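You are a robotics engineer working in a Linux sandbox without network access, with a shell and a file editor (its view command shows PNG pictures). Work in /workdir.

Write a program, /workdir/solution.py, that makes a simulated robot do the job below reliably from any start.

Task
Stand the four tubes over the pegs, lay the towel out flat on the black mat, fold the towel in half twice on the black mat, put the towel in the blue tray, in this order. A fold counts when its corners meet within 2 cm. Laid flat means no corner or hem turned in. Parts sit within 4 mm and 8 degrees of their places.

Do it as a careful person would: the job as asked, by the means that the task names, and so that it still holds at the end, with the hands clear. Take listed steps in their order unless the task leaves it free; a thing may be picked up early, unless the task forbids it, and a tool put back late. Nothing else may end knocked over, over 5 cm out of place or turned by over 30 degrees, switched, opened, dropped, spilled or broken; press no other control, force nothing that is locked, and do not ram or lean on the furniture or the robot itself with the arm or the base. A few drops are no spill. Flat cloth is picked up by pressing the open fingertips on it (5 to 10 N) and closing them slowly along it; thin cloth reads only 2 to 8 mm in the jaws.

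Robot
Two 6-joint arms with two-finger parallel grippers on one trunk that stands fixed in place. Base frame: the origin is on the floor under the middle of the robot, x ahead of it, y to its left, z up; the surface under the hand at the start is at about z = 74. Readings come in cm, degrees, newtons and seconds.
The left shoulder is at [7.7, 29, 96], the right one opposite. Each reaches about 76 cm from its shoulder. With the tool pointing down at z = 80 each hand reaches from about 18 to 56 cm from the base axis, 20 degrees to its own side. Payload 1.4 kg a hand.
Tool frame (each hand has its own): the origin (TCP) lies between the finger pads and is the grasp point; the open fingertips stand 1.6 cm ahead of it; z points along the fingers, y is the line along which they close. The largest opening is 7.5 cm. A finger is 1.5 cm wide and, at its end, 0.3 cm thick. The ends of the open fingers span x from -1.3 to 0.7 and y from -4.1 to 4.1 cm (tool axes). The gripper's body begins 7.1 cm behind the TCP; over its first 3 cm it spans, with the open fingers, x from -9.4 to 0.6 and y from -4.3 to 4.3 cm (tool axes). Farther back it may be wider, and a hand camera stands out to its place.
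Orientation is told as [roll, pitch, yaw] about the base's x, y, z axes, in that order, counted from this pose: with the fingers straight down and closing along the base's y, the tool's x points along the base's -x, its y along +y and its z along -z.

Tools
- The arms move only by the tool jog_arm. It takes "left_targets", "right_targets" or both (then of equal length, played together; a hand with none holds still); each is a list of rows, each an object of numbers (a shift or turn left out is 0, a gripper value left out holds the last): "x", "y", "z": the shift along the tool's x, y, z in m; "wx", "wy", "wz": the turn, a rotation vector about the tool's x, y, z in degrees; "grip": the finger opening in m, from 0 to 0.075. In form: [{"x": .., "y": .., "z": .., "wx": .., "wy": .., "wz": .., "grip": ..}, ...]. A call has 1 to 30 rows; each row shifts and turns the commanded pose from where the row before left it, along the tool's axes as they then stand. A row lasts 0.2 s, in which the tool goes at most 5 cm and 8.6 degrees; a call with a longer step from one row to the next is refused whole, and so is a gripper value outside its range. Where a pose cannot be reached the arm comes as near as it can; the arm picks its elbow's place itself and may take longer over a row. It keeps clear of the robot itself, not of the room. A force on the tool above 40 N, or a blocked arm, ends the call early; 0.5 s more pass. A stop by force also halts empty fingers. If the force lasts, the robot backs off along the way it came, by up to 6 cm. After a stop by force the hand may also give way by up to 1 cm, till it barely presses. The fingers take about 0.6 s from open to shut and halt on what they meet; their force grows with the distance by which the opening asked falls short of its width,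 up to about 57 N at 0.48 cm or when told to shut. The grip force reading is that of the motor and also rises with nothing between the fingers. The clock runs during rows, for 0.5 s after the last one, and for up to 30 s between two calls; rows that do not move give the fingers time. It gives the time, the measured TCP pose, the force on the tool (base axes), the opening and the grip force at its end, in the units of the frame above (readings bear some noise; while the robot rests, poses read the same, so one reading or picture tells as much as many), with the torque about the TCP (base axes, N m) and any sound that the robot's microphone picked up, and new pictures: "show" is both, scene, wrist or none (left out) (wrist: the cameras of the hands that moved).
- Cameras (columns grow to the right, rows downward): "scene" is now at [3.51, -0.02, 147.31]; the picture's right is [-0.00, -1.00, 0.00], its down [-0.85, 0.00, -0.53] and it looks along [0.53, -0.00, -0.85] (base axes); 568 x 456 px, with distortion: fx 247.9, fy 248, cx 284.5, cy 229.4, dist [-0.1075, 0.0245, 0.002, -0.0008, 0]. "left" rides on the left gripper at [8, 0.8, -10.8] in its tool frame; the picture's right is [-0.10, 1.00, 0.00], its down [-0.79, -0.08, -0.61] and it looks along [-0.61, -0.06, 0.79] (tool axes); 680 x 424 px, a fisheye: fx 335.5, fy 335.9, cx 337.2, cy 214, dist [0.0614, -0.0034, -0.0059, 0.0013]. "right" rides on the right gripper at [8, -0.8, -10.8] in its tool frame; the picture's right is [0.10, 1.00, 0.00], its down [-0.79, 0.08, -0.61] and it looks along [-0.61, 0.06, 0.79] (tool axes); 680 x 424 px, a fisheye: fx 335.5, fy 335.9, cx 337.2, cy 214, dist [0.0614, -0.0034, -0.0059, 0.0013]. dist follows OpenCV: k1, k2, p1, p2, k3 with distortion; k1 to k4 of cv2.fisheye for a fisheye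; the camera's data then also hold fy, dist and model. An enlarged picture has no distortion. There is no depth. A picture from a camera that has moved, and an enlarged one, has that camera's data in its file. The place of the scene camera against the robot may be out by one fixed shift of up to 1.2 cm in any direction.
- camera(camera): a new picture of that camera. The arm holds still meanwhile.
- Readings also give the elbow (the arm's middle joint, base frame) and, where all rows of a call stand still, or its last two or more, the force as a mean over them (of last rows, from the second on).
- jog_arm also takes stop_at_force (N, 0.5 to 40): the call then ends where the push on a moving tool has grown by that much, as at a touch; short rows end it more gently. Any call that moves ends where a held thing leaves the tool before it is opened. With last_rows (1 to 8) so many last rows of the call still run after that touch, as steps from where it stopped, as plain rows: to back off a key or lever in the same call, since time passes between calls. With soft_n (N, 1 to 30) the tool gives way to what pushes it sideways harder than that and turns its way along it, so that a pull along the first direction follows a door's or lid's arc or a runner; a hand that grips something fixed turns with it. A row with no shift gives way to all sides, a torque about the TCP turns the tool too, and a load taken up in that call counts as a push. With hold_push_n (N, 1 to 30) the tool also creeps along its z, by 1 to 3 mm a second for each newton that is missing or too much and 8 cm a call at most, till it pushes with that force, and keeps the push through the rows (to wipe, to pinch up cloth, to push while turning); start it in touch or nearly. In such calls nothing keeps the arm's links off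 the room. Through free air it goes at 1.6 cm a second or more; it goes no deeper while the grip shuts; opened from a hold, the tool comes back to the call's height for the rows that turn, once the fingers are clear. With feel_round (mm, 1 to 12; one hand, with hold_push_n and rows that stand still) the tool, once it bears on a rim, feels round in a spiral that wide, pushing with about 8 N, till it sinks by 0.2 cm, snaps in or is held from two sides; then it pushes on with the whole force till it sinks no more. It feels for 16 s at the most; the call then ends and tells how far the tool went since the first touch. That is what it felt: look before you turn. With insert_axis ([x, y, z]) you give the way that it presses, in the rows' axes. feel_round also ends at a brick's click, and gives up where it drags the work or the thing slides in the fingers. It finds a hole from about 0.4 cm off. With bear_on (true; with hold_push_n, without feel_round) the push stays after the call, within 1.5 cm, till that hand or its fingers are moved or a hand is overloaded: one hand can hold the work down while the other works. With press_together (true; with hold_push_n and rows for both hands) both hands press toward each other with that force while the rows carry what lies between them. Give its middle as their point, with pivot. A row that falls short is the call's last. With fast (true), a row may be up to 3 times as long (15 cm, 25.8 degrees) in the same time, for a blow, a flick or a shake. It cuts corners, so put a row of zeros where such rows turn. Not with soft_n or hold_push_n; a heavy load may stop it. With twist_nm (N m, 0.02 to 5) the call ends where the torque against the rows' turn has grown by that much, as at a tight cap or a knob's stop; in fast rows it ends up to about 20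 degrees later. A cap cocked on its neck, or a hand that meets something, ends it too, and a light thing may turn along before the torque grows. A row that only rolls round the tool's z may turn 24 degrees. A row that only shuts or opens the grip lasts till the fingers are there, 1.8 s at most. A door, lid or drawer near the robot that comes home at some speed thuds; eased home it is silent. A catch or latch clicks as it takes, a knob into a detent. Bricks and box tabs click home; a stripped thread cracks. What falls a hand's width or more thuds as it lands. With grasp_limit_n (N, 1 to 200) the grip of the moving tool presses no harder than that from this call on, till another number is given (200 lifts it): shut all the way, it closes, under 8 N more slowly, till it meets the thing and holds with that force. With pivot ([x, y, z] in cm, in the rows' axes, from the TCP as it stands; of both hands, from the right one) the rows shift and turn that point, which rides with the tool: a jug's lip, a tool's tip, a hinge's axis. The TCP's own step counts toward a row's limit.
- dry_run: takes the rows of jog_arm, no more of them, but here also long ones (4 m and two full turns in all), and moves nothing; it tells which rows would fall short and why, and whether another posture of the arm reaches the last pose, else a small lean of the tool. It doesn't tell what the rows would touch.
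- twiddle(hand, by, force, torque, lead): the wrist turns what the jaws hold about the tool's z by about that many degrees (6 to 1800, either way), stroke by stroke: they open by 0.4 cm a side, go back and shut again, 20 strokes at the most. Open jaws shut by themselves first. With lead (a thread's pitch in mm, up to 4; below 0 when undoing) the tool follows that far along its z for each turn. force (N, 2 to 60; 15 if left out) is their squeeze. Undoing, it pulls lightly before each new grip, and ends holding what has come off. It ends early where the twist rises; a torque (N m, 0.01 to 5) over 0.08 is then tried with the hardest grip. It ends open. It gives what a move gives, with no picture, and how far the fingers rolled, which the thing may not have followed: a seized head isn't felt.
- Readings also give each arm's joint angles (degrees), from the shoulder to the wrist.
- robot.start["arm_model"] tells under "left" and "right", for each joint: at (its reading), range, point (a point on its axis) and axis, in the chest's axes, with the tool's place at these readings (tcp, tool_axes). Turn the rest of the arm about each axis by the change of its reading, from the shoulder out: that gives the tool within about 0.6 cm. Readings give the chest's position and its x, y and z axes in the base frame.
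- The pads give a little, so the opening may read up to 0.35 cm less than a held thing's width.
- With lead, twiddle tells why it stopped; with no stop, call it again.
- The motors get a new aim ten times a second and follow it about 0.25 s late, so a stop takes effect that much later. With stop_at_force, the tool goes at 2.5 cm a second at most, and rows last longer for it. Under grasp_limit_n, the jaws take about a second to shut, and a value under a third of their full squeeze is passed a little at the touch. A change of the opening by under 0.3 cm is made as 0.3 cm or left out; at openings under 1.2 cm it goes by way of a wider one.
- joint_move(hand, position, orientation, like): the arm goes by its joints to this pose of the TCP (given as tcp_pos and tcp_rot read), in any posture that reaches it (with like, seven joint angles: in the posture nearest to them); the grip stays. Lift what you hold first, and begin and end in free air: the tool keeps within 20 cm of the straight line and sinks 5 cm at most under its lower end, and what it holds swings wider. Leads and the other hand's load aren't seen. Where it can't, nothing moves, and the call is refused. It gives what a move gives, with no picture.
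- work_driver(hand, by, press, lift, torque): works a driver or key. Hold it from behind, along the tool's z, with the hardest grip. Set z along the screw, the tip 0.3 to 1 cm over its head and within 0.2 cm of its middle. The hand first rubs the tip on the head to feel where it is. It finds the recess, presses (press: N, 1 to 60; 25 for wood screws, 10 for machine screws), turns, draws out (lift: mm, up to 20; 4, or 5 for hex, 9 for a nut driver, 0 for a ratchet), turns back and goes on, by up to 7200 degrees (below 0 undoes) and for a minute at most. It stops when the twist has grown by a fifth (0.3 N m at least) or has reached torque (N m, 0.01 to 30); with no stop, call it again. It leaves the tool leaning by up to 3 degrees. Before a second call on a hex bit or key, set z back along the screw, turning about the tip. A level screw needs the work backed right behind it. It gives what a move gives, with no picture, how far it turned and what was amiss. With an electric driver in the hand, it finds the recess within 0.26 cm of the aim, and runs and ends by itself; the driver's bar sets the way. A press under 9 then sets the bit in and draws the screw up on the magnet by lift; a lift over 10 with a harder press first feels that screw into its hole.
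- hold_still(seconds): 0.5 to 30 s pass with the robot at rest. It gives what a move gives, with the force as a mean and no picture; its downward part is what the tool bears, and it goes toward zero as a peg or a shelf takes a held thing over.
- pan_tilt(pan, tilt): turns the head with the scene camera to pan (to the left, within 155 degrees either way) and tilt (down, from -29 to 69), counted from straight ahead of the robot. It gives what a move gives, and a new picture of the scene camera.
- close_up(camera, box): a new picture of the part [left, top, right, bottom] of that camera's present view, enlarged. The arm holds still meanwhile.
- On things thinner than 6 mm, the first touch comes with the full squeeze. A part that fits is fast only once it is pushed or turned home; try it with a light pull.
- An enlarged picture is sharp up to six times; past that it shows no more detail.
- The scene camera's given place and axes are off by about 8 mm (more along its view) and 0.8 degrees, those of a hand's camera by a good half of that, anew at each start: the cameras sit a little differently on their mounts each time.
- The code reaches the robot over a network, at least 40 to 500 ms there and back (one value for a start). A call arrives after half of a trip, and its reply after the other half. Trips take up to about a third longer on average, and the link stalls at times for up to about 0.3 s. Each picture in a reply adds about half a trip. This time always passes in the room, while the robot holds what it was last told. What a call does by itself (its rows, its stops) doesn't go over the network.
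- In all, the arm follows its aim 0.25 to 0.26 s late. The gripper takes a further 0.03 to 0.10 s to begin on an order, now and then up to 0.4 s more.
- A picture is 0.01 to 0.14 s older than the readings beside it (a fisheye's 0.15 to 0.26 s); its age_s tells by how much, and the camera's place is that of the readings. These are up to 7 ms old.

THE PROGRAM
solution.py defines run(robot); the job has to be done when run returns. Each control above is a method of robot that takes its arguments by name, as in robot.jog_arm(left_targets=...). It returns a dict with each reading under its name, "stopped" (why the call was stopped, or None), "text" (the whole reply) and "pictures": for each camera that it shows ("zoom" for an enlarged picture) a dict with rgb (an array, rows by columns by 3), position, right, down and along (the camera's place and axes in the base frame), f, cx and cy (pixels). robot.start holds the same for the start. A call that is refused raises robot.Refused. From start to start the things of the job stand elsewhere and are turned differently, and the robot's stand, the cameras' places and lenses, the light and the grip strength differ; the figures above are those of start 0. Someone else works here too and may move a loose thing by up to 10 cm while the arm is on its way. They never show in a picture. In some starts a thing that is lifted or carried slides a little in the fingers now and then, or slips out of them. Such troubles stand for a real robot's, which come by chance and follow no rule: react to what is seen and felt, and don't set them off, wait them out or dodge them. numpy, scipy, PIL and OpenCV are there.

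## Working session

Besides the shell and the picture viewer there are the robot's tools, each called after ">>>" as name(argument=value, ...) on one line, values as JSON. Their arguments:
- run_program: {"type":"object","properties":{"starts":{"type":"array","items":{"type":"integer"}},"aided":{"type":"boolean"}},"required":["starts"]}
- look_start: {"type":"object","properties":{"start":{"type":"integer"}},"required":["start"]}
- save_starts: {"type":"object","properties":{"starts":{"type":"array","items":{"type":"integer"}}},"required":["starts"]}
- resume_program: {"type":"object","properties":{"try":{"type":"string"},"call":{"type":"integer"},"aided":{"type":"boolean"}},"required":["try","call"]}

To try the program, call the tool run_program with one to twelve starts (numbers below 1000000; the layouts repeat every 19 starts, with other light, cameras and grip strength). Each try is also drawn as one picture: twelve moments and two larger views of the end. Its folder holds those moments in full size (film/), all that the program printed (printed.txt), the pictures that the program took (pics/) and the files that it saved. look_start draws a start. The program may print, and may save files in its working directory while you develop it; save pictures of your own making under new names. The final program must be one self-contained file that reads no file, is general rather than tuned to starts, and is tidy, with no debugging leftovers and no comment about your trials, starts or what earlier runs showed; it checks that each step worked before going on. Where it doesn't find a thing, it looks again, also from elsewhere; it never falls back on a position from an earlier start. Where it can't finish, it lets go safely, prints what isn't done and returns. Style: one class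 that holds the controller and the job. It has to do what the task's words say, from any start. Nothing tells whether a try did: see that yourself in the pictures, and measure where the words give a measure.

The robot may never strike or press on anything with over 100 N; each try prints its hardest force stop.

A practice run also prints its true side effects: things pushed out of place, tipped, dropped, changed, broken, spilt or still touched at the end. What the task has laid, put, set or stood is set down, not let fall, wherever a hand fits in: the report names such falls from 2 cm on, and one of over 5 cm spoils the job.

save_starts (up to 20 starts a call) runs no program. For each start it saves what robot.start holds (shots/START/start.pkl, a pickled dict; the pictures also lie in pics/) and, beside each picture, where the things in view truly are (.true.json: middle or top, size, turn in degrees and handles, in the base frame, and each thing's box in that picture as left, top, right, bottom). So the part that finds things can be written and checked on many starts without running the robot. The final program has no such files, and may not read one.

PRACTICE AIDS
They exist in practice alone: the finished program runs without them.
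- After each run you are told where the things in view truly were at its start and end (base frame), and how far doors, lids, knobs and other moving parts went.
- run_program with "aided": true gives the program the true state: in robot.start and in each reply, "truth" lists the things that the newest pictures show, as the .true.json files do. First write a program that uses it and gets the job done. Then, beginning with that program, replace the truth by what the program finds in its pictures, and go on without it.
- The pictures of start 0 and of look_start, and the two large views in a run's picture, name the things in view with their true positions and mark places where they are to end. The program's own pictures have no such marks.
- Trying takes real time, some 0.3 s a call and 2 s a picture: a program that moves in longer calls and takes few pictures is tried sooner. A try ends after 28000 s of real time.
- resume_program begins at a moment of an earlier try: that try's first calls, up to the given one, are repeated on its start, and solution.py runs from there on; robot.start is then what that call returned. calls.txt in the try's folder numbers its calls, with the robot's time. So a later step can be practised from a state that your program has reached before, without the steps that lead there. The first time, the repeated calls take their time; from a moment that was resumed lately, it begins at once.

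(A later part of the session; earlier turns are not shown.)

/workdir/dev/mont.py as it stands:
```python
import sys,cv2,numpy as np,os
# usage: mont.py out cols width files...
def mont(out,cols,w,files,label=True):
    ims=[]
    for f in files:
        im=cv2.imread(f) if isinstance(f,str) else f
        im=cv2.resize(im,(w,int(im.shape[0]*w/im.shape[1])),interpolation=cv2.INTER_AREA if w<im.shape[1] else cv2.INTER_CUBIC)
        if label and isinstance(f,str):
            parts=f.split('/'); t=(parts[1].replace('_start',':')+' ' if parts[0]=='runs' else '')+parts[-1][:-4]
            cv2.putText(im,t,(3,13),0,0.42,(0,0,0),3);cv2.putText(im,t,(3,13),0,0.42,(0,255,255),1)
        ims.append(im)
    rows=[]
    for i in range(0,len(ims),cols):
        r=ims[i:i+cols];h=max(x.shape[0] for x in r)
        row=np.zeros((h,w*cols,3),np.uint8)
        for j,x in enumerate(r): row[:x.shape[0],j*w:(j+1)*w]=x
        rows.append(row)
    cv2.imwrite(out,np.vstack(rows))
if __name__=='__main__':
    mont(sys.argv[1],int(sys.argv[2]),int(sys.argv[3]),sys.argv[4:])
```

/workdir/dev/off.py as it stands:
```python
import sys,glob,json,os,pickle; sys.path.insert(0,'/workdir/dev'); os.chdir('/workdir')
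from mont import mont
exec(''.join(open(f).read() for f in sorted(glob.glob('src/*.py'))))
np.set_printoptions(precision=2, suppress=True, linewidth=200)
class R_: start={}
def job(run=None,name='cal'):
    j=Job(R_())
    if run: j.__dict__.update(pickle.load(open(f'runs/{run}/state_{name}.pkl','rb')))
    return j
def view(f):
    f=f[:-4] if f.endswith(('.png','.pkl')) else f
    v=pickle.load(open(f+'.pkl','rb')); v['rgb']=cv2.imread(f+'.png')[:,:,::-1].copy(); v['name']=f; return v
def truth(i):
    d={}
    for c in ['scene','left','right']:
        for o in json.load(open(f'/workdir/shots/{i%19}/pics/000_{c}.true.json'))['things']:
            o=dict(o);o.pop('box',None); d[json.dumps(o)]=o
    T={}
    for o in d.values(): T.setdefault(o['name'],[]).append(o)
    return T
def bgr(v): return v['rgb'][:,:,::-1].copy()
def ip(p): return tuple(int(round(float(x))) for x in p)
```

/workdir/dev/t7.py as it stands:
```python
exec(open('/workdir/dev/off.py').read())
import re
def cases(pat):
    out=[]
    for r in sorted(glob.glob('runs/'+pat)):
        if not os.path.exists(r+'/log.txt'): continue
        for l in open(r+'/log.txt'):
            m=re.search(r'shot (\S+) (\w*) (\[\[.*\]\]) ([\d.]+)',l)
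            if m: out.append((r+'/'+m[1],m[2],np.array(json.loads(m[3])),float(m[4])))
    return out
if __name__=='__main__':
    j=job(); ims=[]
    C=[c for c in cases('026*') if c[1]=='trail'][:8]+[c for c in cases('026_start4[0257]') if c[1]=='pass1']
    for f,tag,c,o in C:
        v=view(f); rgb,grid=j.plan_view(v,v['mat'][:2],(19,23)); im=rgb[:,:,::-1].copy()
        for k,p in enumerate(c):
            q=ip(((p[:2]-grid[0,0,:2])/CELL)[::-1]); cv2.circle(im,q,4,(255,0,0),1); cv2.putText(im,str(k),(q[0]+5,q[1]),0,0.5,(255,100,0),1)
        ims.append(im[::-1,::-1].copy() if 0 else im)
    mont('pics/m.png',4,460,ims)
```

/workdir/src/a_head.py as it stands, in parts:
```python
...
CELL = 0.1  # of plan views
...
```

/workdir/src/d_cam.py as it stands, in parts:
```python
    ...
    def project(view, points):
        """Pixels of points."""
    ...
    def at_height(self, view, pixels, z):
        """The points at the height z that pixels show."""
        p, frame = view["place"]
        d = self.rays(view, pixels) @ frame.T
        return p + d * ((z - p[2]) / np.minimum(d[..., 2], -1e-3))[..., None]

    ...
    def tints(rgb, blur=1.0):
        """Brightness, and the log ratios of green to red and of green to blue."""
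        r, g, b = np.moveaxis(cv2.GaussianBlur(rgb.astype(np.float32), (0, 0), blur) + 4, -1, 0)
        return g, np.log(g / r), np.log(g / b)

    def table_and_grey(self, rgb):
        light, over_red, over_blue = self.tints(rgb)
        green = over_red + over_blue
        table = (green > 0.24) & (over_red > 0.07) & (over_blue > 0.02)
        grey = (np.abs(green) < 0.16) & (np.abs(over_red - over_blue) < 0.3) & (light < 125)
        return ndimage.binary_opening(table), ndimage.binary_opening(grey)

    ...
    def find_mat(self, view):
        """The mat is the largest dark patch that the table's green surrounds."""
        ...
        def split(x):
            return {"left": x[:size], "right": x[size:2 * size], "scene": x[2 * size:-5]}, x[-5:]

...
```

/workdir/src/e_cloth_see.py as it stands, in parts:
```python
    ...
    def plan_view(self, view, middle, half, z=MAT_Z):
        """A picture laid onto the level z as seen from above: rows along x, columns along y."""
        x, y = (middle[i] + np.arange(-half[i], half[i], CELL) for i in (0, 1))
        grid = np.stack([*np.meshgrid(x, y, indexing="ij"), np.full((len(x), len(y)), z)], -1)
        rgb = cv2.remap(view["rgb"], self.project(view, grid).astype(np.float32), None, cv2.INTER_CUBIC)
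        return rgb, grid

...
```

View /workdir/pics/m.png

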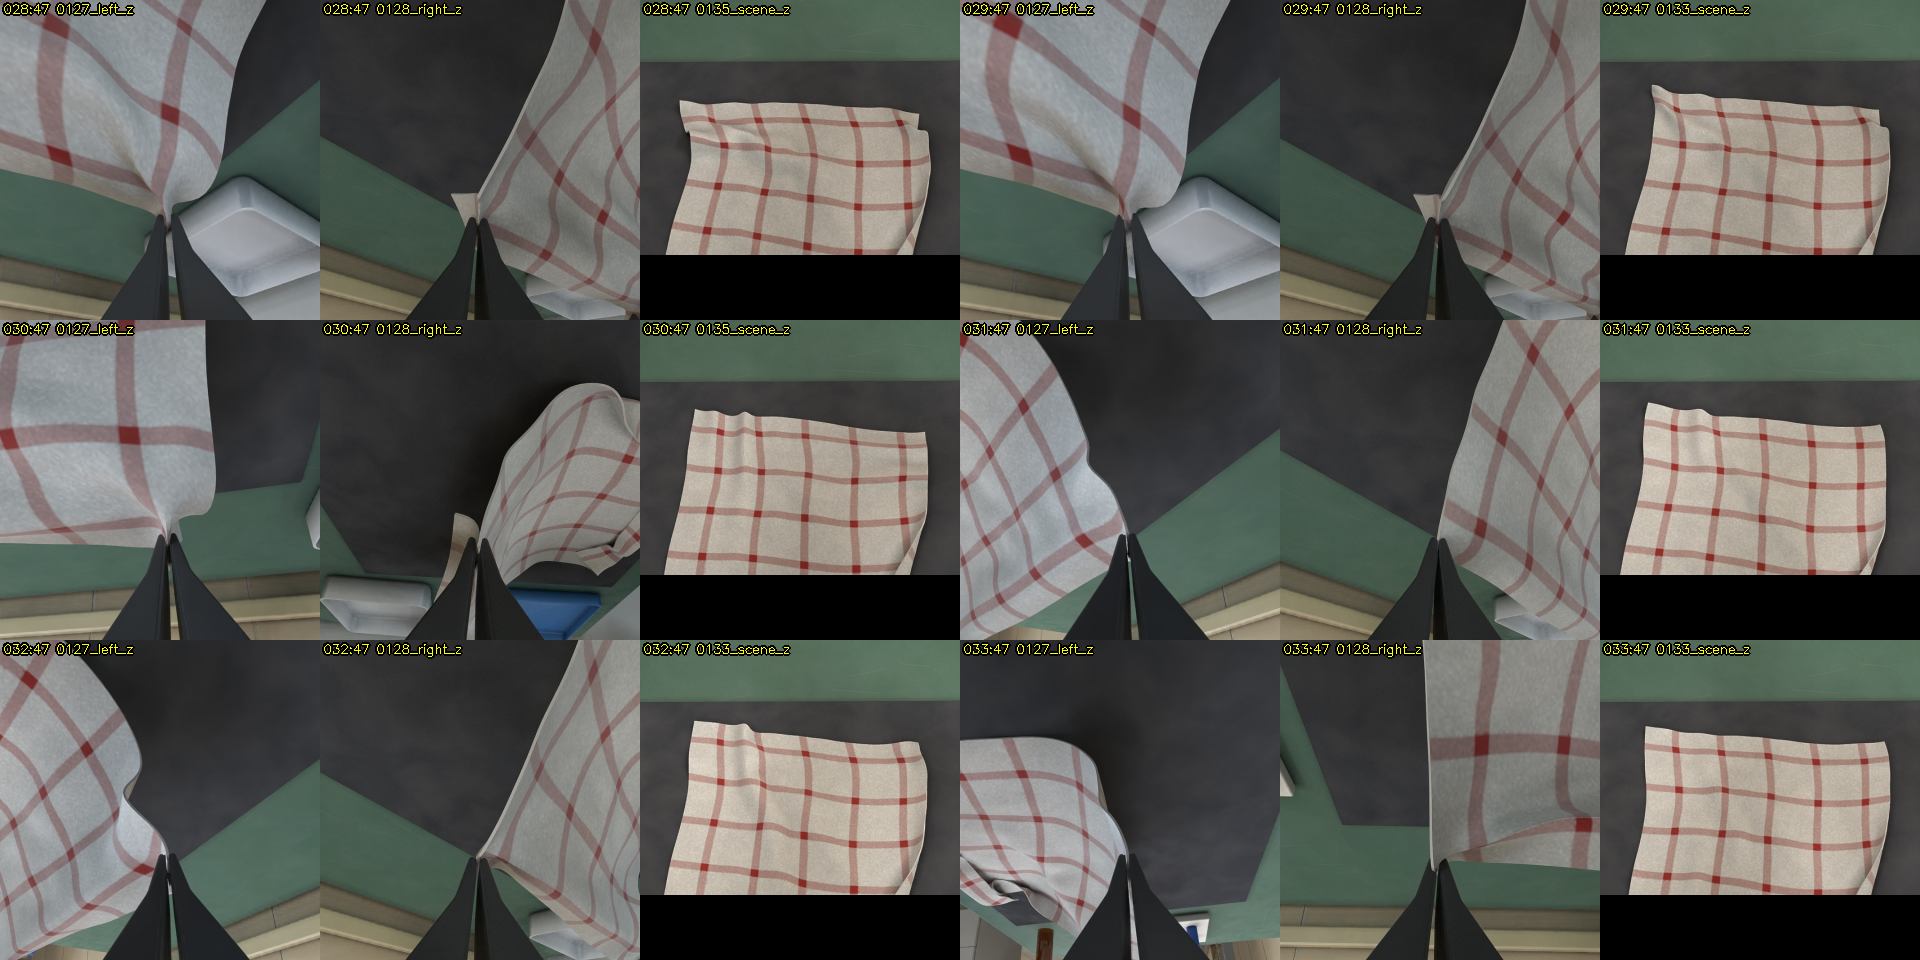

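```bash
cd /workdir; cat > dev/t8.py <<'EOF'
exec(open('/workdir/dev/t7.py').read().split("if __name__")[0])
j=job(); ims=[]
for f,tag,c,o in [c for c in cases('022*') if c[1]==''][:4]:
    v=view(f); mid=c.mean(0); rgb,grid=j.plan_view(v,mid[:2],(12,13),z=76.5); im=cv2.resize(rgb[:,:,::-1].copy(),None,fx=2,fy=2,interpolation=cv2.INTER_CUBIC)
    T=[t for t in v['truth'] if t['name']=='towel'][0]; 
    for k,p in enumerate(c):
        p=j.at_height(v,j.project(v,p),76.5)
        q=ip(2*((p[:2]-grid[0,0,:2])/CELL)[::-1]); cv2.circle(im,q,4,(255,0,0),1); cv2.putText(im,str(k),(q[0]+5,q[1]),0,0.5,(255,100,0),1)
    ims+= [im,bgr(v)]
mont('pics/m.png',4,480,ims)
EOF
python3 dev/t8.py; python3 - <<'EOF'
exec(open('/workdir/dev/off.py').read())
for i in range(19):
    T=truth(i); print(i,T['black mat'][0]['top'][:2],[ (t.get('middle'),t.get('turn') or t.get('yaw')) for t in T.get('low tub',[])][:1],T['towel'][0]['centre'] if 'centre' in T['towel'][0] else T['towel'][0], np.round(np.array(T['towel'][0]['own_corners'])[0]-T['towel'][0]['centre'],1))
print(T['towel'][0]); print(T['blue tray'][0])
EOF
```

```text
0 [48.0, -1.5] [(None, -82.0)] [62.6, 33.7, 75.9] [-5.   4.9  1.3]
1 [43.0, -6.5] [(None, -85.0)] [61.9, 27.5, 75.9] [-4.7  5.1  1.3]
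2 [48.0, -1.5] [] [66.2, 34.8, 75.9] [-4.2  5.6  1.3]
3 [43.0, -1.5] [(None, -86.0)] [59.8, 31.7, 75.9] [-4.7  5.2  1.3]
4 [48.0, -1.5] [] [67.6, 33.4, 75.9] [-6.1  3.4  1.3]
5 [38.0, -1.5] [(None, -92.0)] [50.3, 35.4, 75.9] [-4.1  5.7  1.3]
6 [48.0, -1.5] [] [61.9, 34.8, 75.9] [-5.2  4.7  1.3]
7 [43.0, 3.5] [(None, -88.0)] [55.4, 40.7, 75.9] [-4.5  5.4  1.3]
8 [38.0, -1.5] [(None, -81.0)] [57.5, 33.2, 75.9] [-5.1  4.8  1.3]
9 [43.0, 3.5] [] [60.1, 36.0, 75.9] [-3.9  5.8  1.3]
10 [43.0, 3.5] [(None, -98.0)] [57.0, 38.1, 75.9] [-3.4  6.1  1.3]
11 [38.0, -1.5] [(None, -93.0)] [49.2, 32.5, 75.9] [-4.1  5.7  1.3]
12 [43.0, -6.5] [] [62.8, 27.0, 75.9] [-4.2  5.5  1.3]
13 [43.0, 3.5] [(None, -99.0)] [59.6, 40.7, 75.9] [-3.4  6.1  1.3]
14 [43.0, 3.5] [] [58.9, 40.1, 75.9] [-5.2  4.7  1.3]
15 [48.0, -1.5] [(None, -90.0)] [56.0, 36.4, 75.9] [-4.2  5.6  1.3]
16 [38.0, 3.5] [(None, -90.0)] [51.8, 36.5, 75.9] [-4.3  5.6  1.3]
17 [48.0, -1.5] [] [67.8, 32.2, 75.9] [-2.5  6.5  1.3]
18 [38.0, 3.5] [(None, -77.0)] [51.0, 38.1, 75.9] [-5.5  4.4  1.3]
{'name': 'towel', 'centre': [51.0, 38.1, 75.9], 'corners': [[47.6, 28.4, 74.5], [60.7, 31.1, 74.5], [56.4, 47.7, 74.8], [42.7, 44.8, 74.9]], 'top_z': 78.7, 'own_corners': [[45.5, 42.5, 77.2], [47.6, 28.4, 74.5], [60.7, 31.1, 74.5], [56.4, 47.7, 74.8]], 'lies_open': 0.31}
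{'name': 'blue tray', 'centre': [29.7, 39.5, 75.1], 'size': [22.0, 18.0, 2.2], 'yaw': -89.0, 'tilt': 0, 'foot_top_z': [74.0, 76.2]}
```

View /workdir/pics/m.png

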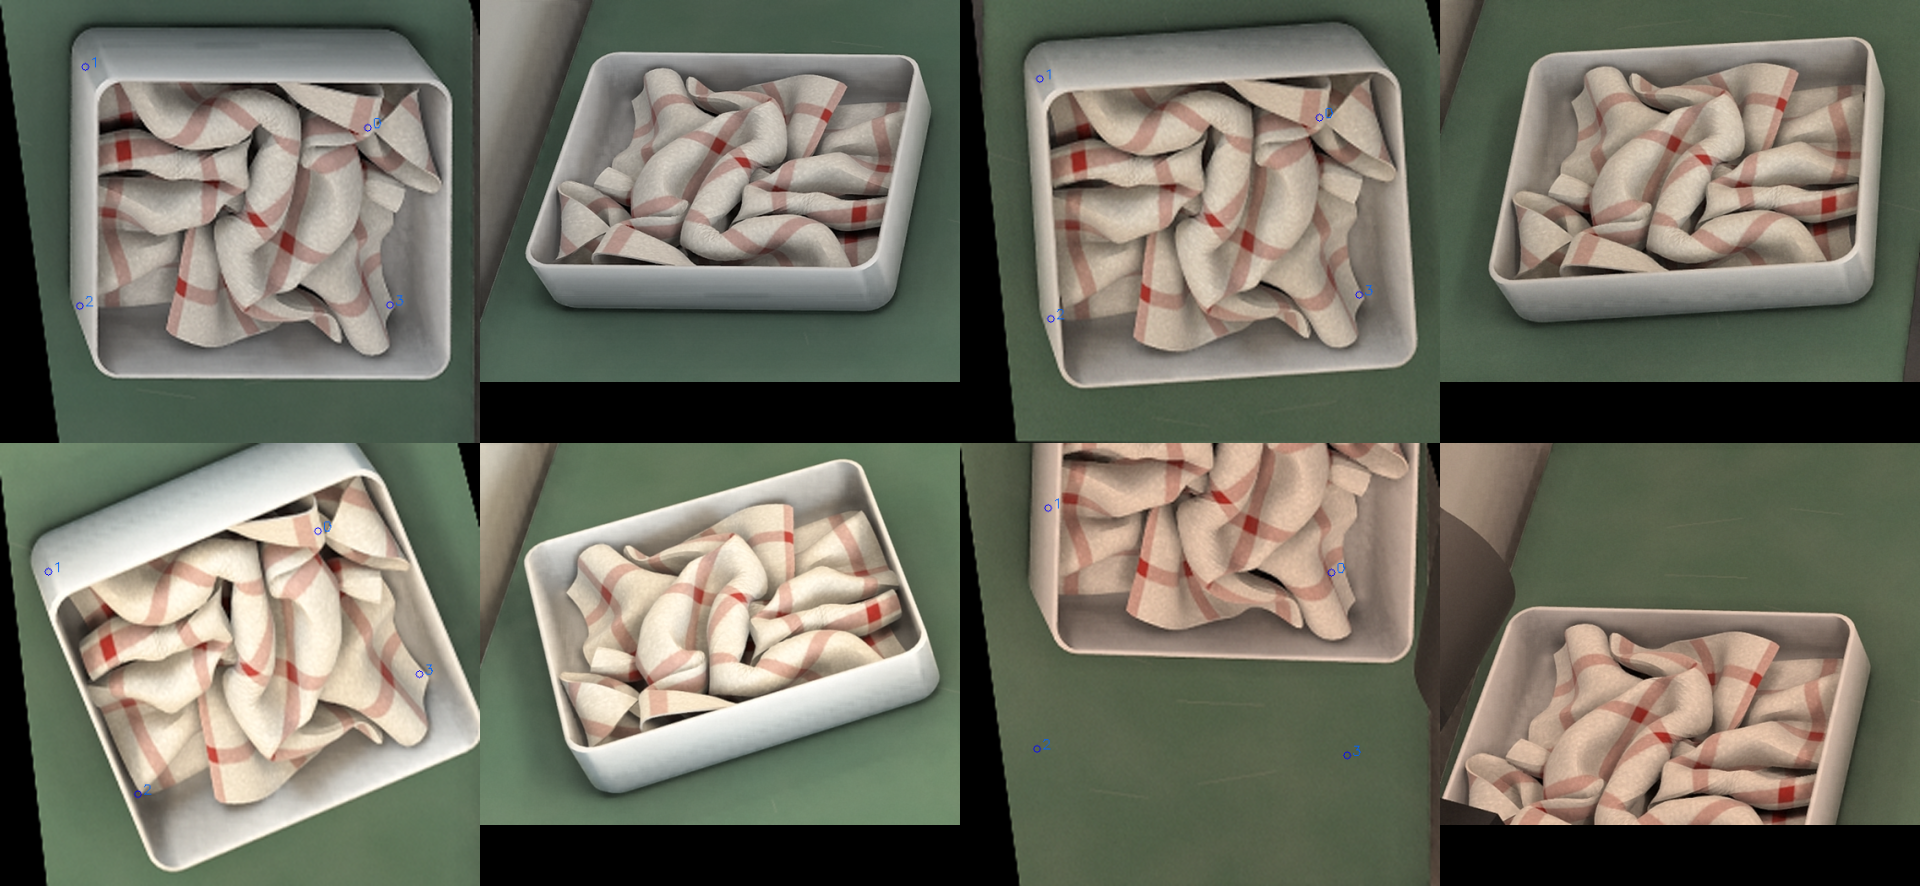

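```bash
cd /workdir; cat > dev/t9.py <<'EOF'
exec(open('/workdir/dev/off.py').read())
j=job(); ims=[]
for r in ['026_start43','026_start42']:
    v=view(sorted(glob.glob(f'runs/{r}/v/*_scene.png'))[0]); t,g=j.table_and_grey(v['rgb']); print(j.find_mat(v))
    im=bgr(v); m=im.copy(); m[t]=(0,255,0); m[g]=(255,0,0); ims+=[im,m]
mont('pics/m.png',2,800,ims)
for f in sorted(glob.glob('runs/0[12]*/v/000[0-9]_scene.png')):
    v=view(f); s=int(f.split('start')[1].split('/')[0]); T=truth(s)['black mat'][0]['top']
    l,r,b=j.tints(v['rgb'],2); a=j.project(v,[T,np.add(T,[21,0,0])]).astype(int); m=j.find_mat(v)
    print(s,[np.round([l[y,x],r[y,x],b[y,x]],2) for x,y in a], None if m is None else (m[:2]-T[:2]).round(1))
EOF
python3 dev/t9.py | sort -n -u | cut -c1-150
```

```text
[47.86 -0.87  0.14 10.27 20.9 ]
1 [array([60.89, -0.  , -0.03], dtype=float32), array([101.32,   0.24,   0.13], dtype=float32)] [-1.  -0.6]
3 [array([68.81,  0.01, -0.06], dtype=float32), array([109.15,   0.26,   0.12], dtype=float32)] [ 1.5 -0.8]
20 [array([68.74, -0.04,  0.03], dtype=float32), array([109.03,   0.2 ,   0.19], dtype=float32)] [1.7 0.3]
21 [array([67.93,  0.08, -0.05], dtype=float32), array([109.52,   0.31,   0.12], dtype=float32)] [1.  2.3]
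22 [array([64.91, -0.01, -0.01], dtype=float32), array([91.45,  0.17,  0.11], dtype=float32)] [ 2.2 -0. ]
23 [array([66.97, -0.01, -0.01], dtype=float32), array([107.53,   0.24,   0.18], dtype=float32)] [-1.2 -0.4]
24 [array([65.04, -0.06,  0.07], dtype=float32), array([104.93,   0.17,   0.21], dtype=float32)] [1.9 1.3]
25 [array([77.82, -0.01,  0.02], dtype=float32), array([125.47,   0.24,   0.2 ], dtype=float32)] [ 0.1 -0.1]
26 [array([93.17, -0.01,  0.03], dtype=float32), array([149.25,   0.23,   0.2 ], dtype=float32)] [ 0.1 -0.1]
27 [array([61.04, -0.06,  0.06], dtype=float32), array([99.49,  0.2 ,  0.23], dtype=float32)] [-0.7 -1.9]
28 [array([62.68,  0.05, -0.07], dtype=float32), array([102.52,   0.29,   0.11], dtype=float32)] [-1.6  0.9]
29 [array([74.32, -0.05,  0.02], dtype=float32), array([118.62,   0.19,   0.19], dtype=float32)] [1.3 0.6]
30 [array([64.38, -0.07,  0.05], dtype=float32), array([108.19,   0.17,   0.23], dtype=float32)] [-1.5 -0.4]
31 [array([74.83, -0.07,  0.03], dtype=float32), array([128.11,   0.18,   0.21], dtype=float32)] [0.4 0.7]
40 [array([59.36, -0.02, -0.  ], dtype=float32), array([98.03,  0.22,  0.17], dtype=float32)] [-1.8  0.8]
41 [array([55.52, -0.07,  0.06], dtype=float32), array([92.06,  0.16,  0.22], dtype=float32)] [1.3 0.5]
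42 [array([79.57, -0.07,  0.09], dtype=float32), array([117.54,   0.15,   0.23], dtype=float32)] [1.9 0.5]
43 [array([64.55, -0.15,  0.08], dtype=float32), array([105.14,   0.08,   0.23], dtype=float32)] [9.9 0.6]
44 [array([66.63, -0.06,  0.05], dtype=float32), array([109.55,   0.19,   0.23], dtype=float32)] [-0.2 -0. ]
45 [array([76.02, -0.03,  0.02], dtype=float32), array([118.77,   0.23,   0.2 ], dtype=float32)] [-0.2 -1.6]
46 [array([61.36, -0.  ,  0.01], dtype=float32), array([104.07,   0.25,   0.18], dtype=float32)] [ 0.5 -0.4]
47 [array([65.91, -0.02, -0.01], dtype=float32), array([109.73,   0.22,   0.17], dtype=float32)] [-0.7  0.1]
48 [array([68.42, -0.03,  0.01], dtype=float32), array([110.99,   0.22,   0.19], dtype=float32)] [0.7 0.6]
49 [array([71.05, -0.01, -0.01], dtype=float32), array([124.13,   0.23,   0.16], dtype=float32)] [ 0.3 -0.7]
50 [array([74.67, -0.07,  0.06], dtype=float32), array([123.76,   0.18,   0.24], dtype=float32)] [ 0.6 -0. ]
51 [array([50.47,  0.02, -0.01], dtype=float32), array([86.49,  0.25,  0.17], dtype=float32)] [-0.7  0.5]
```

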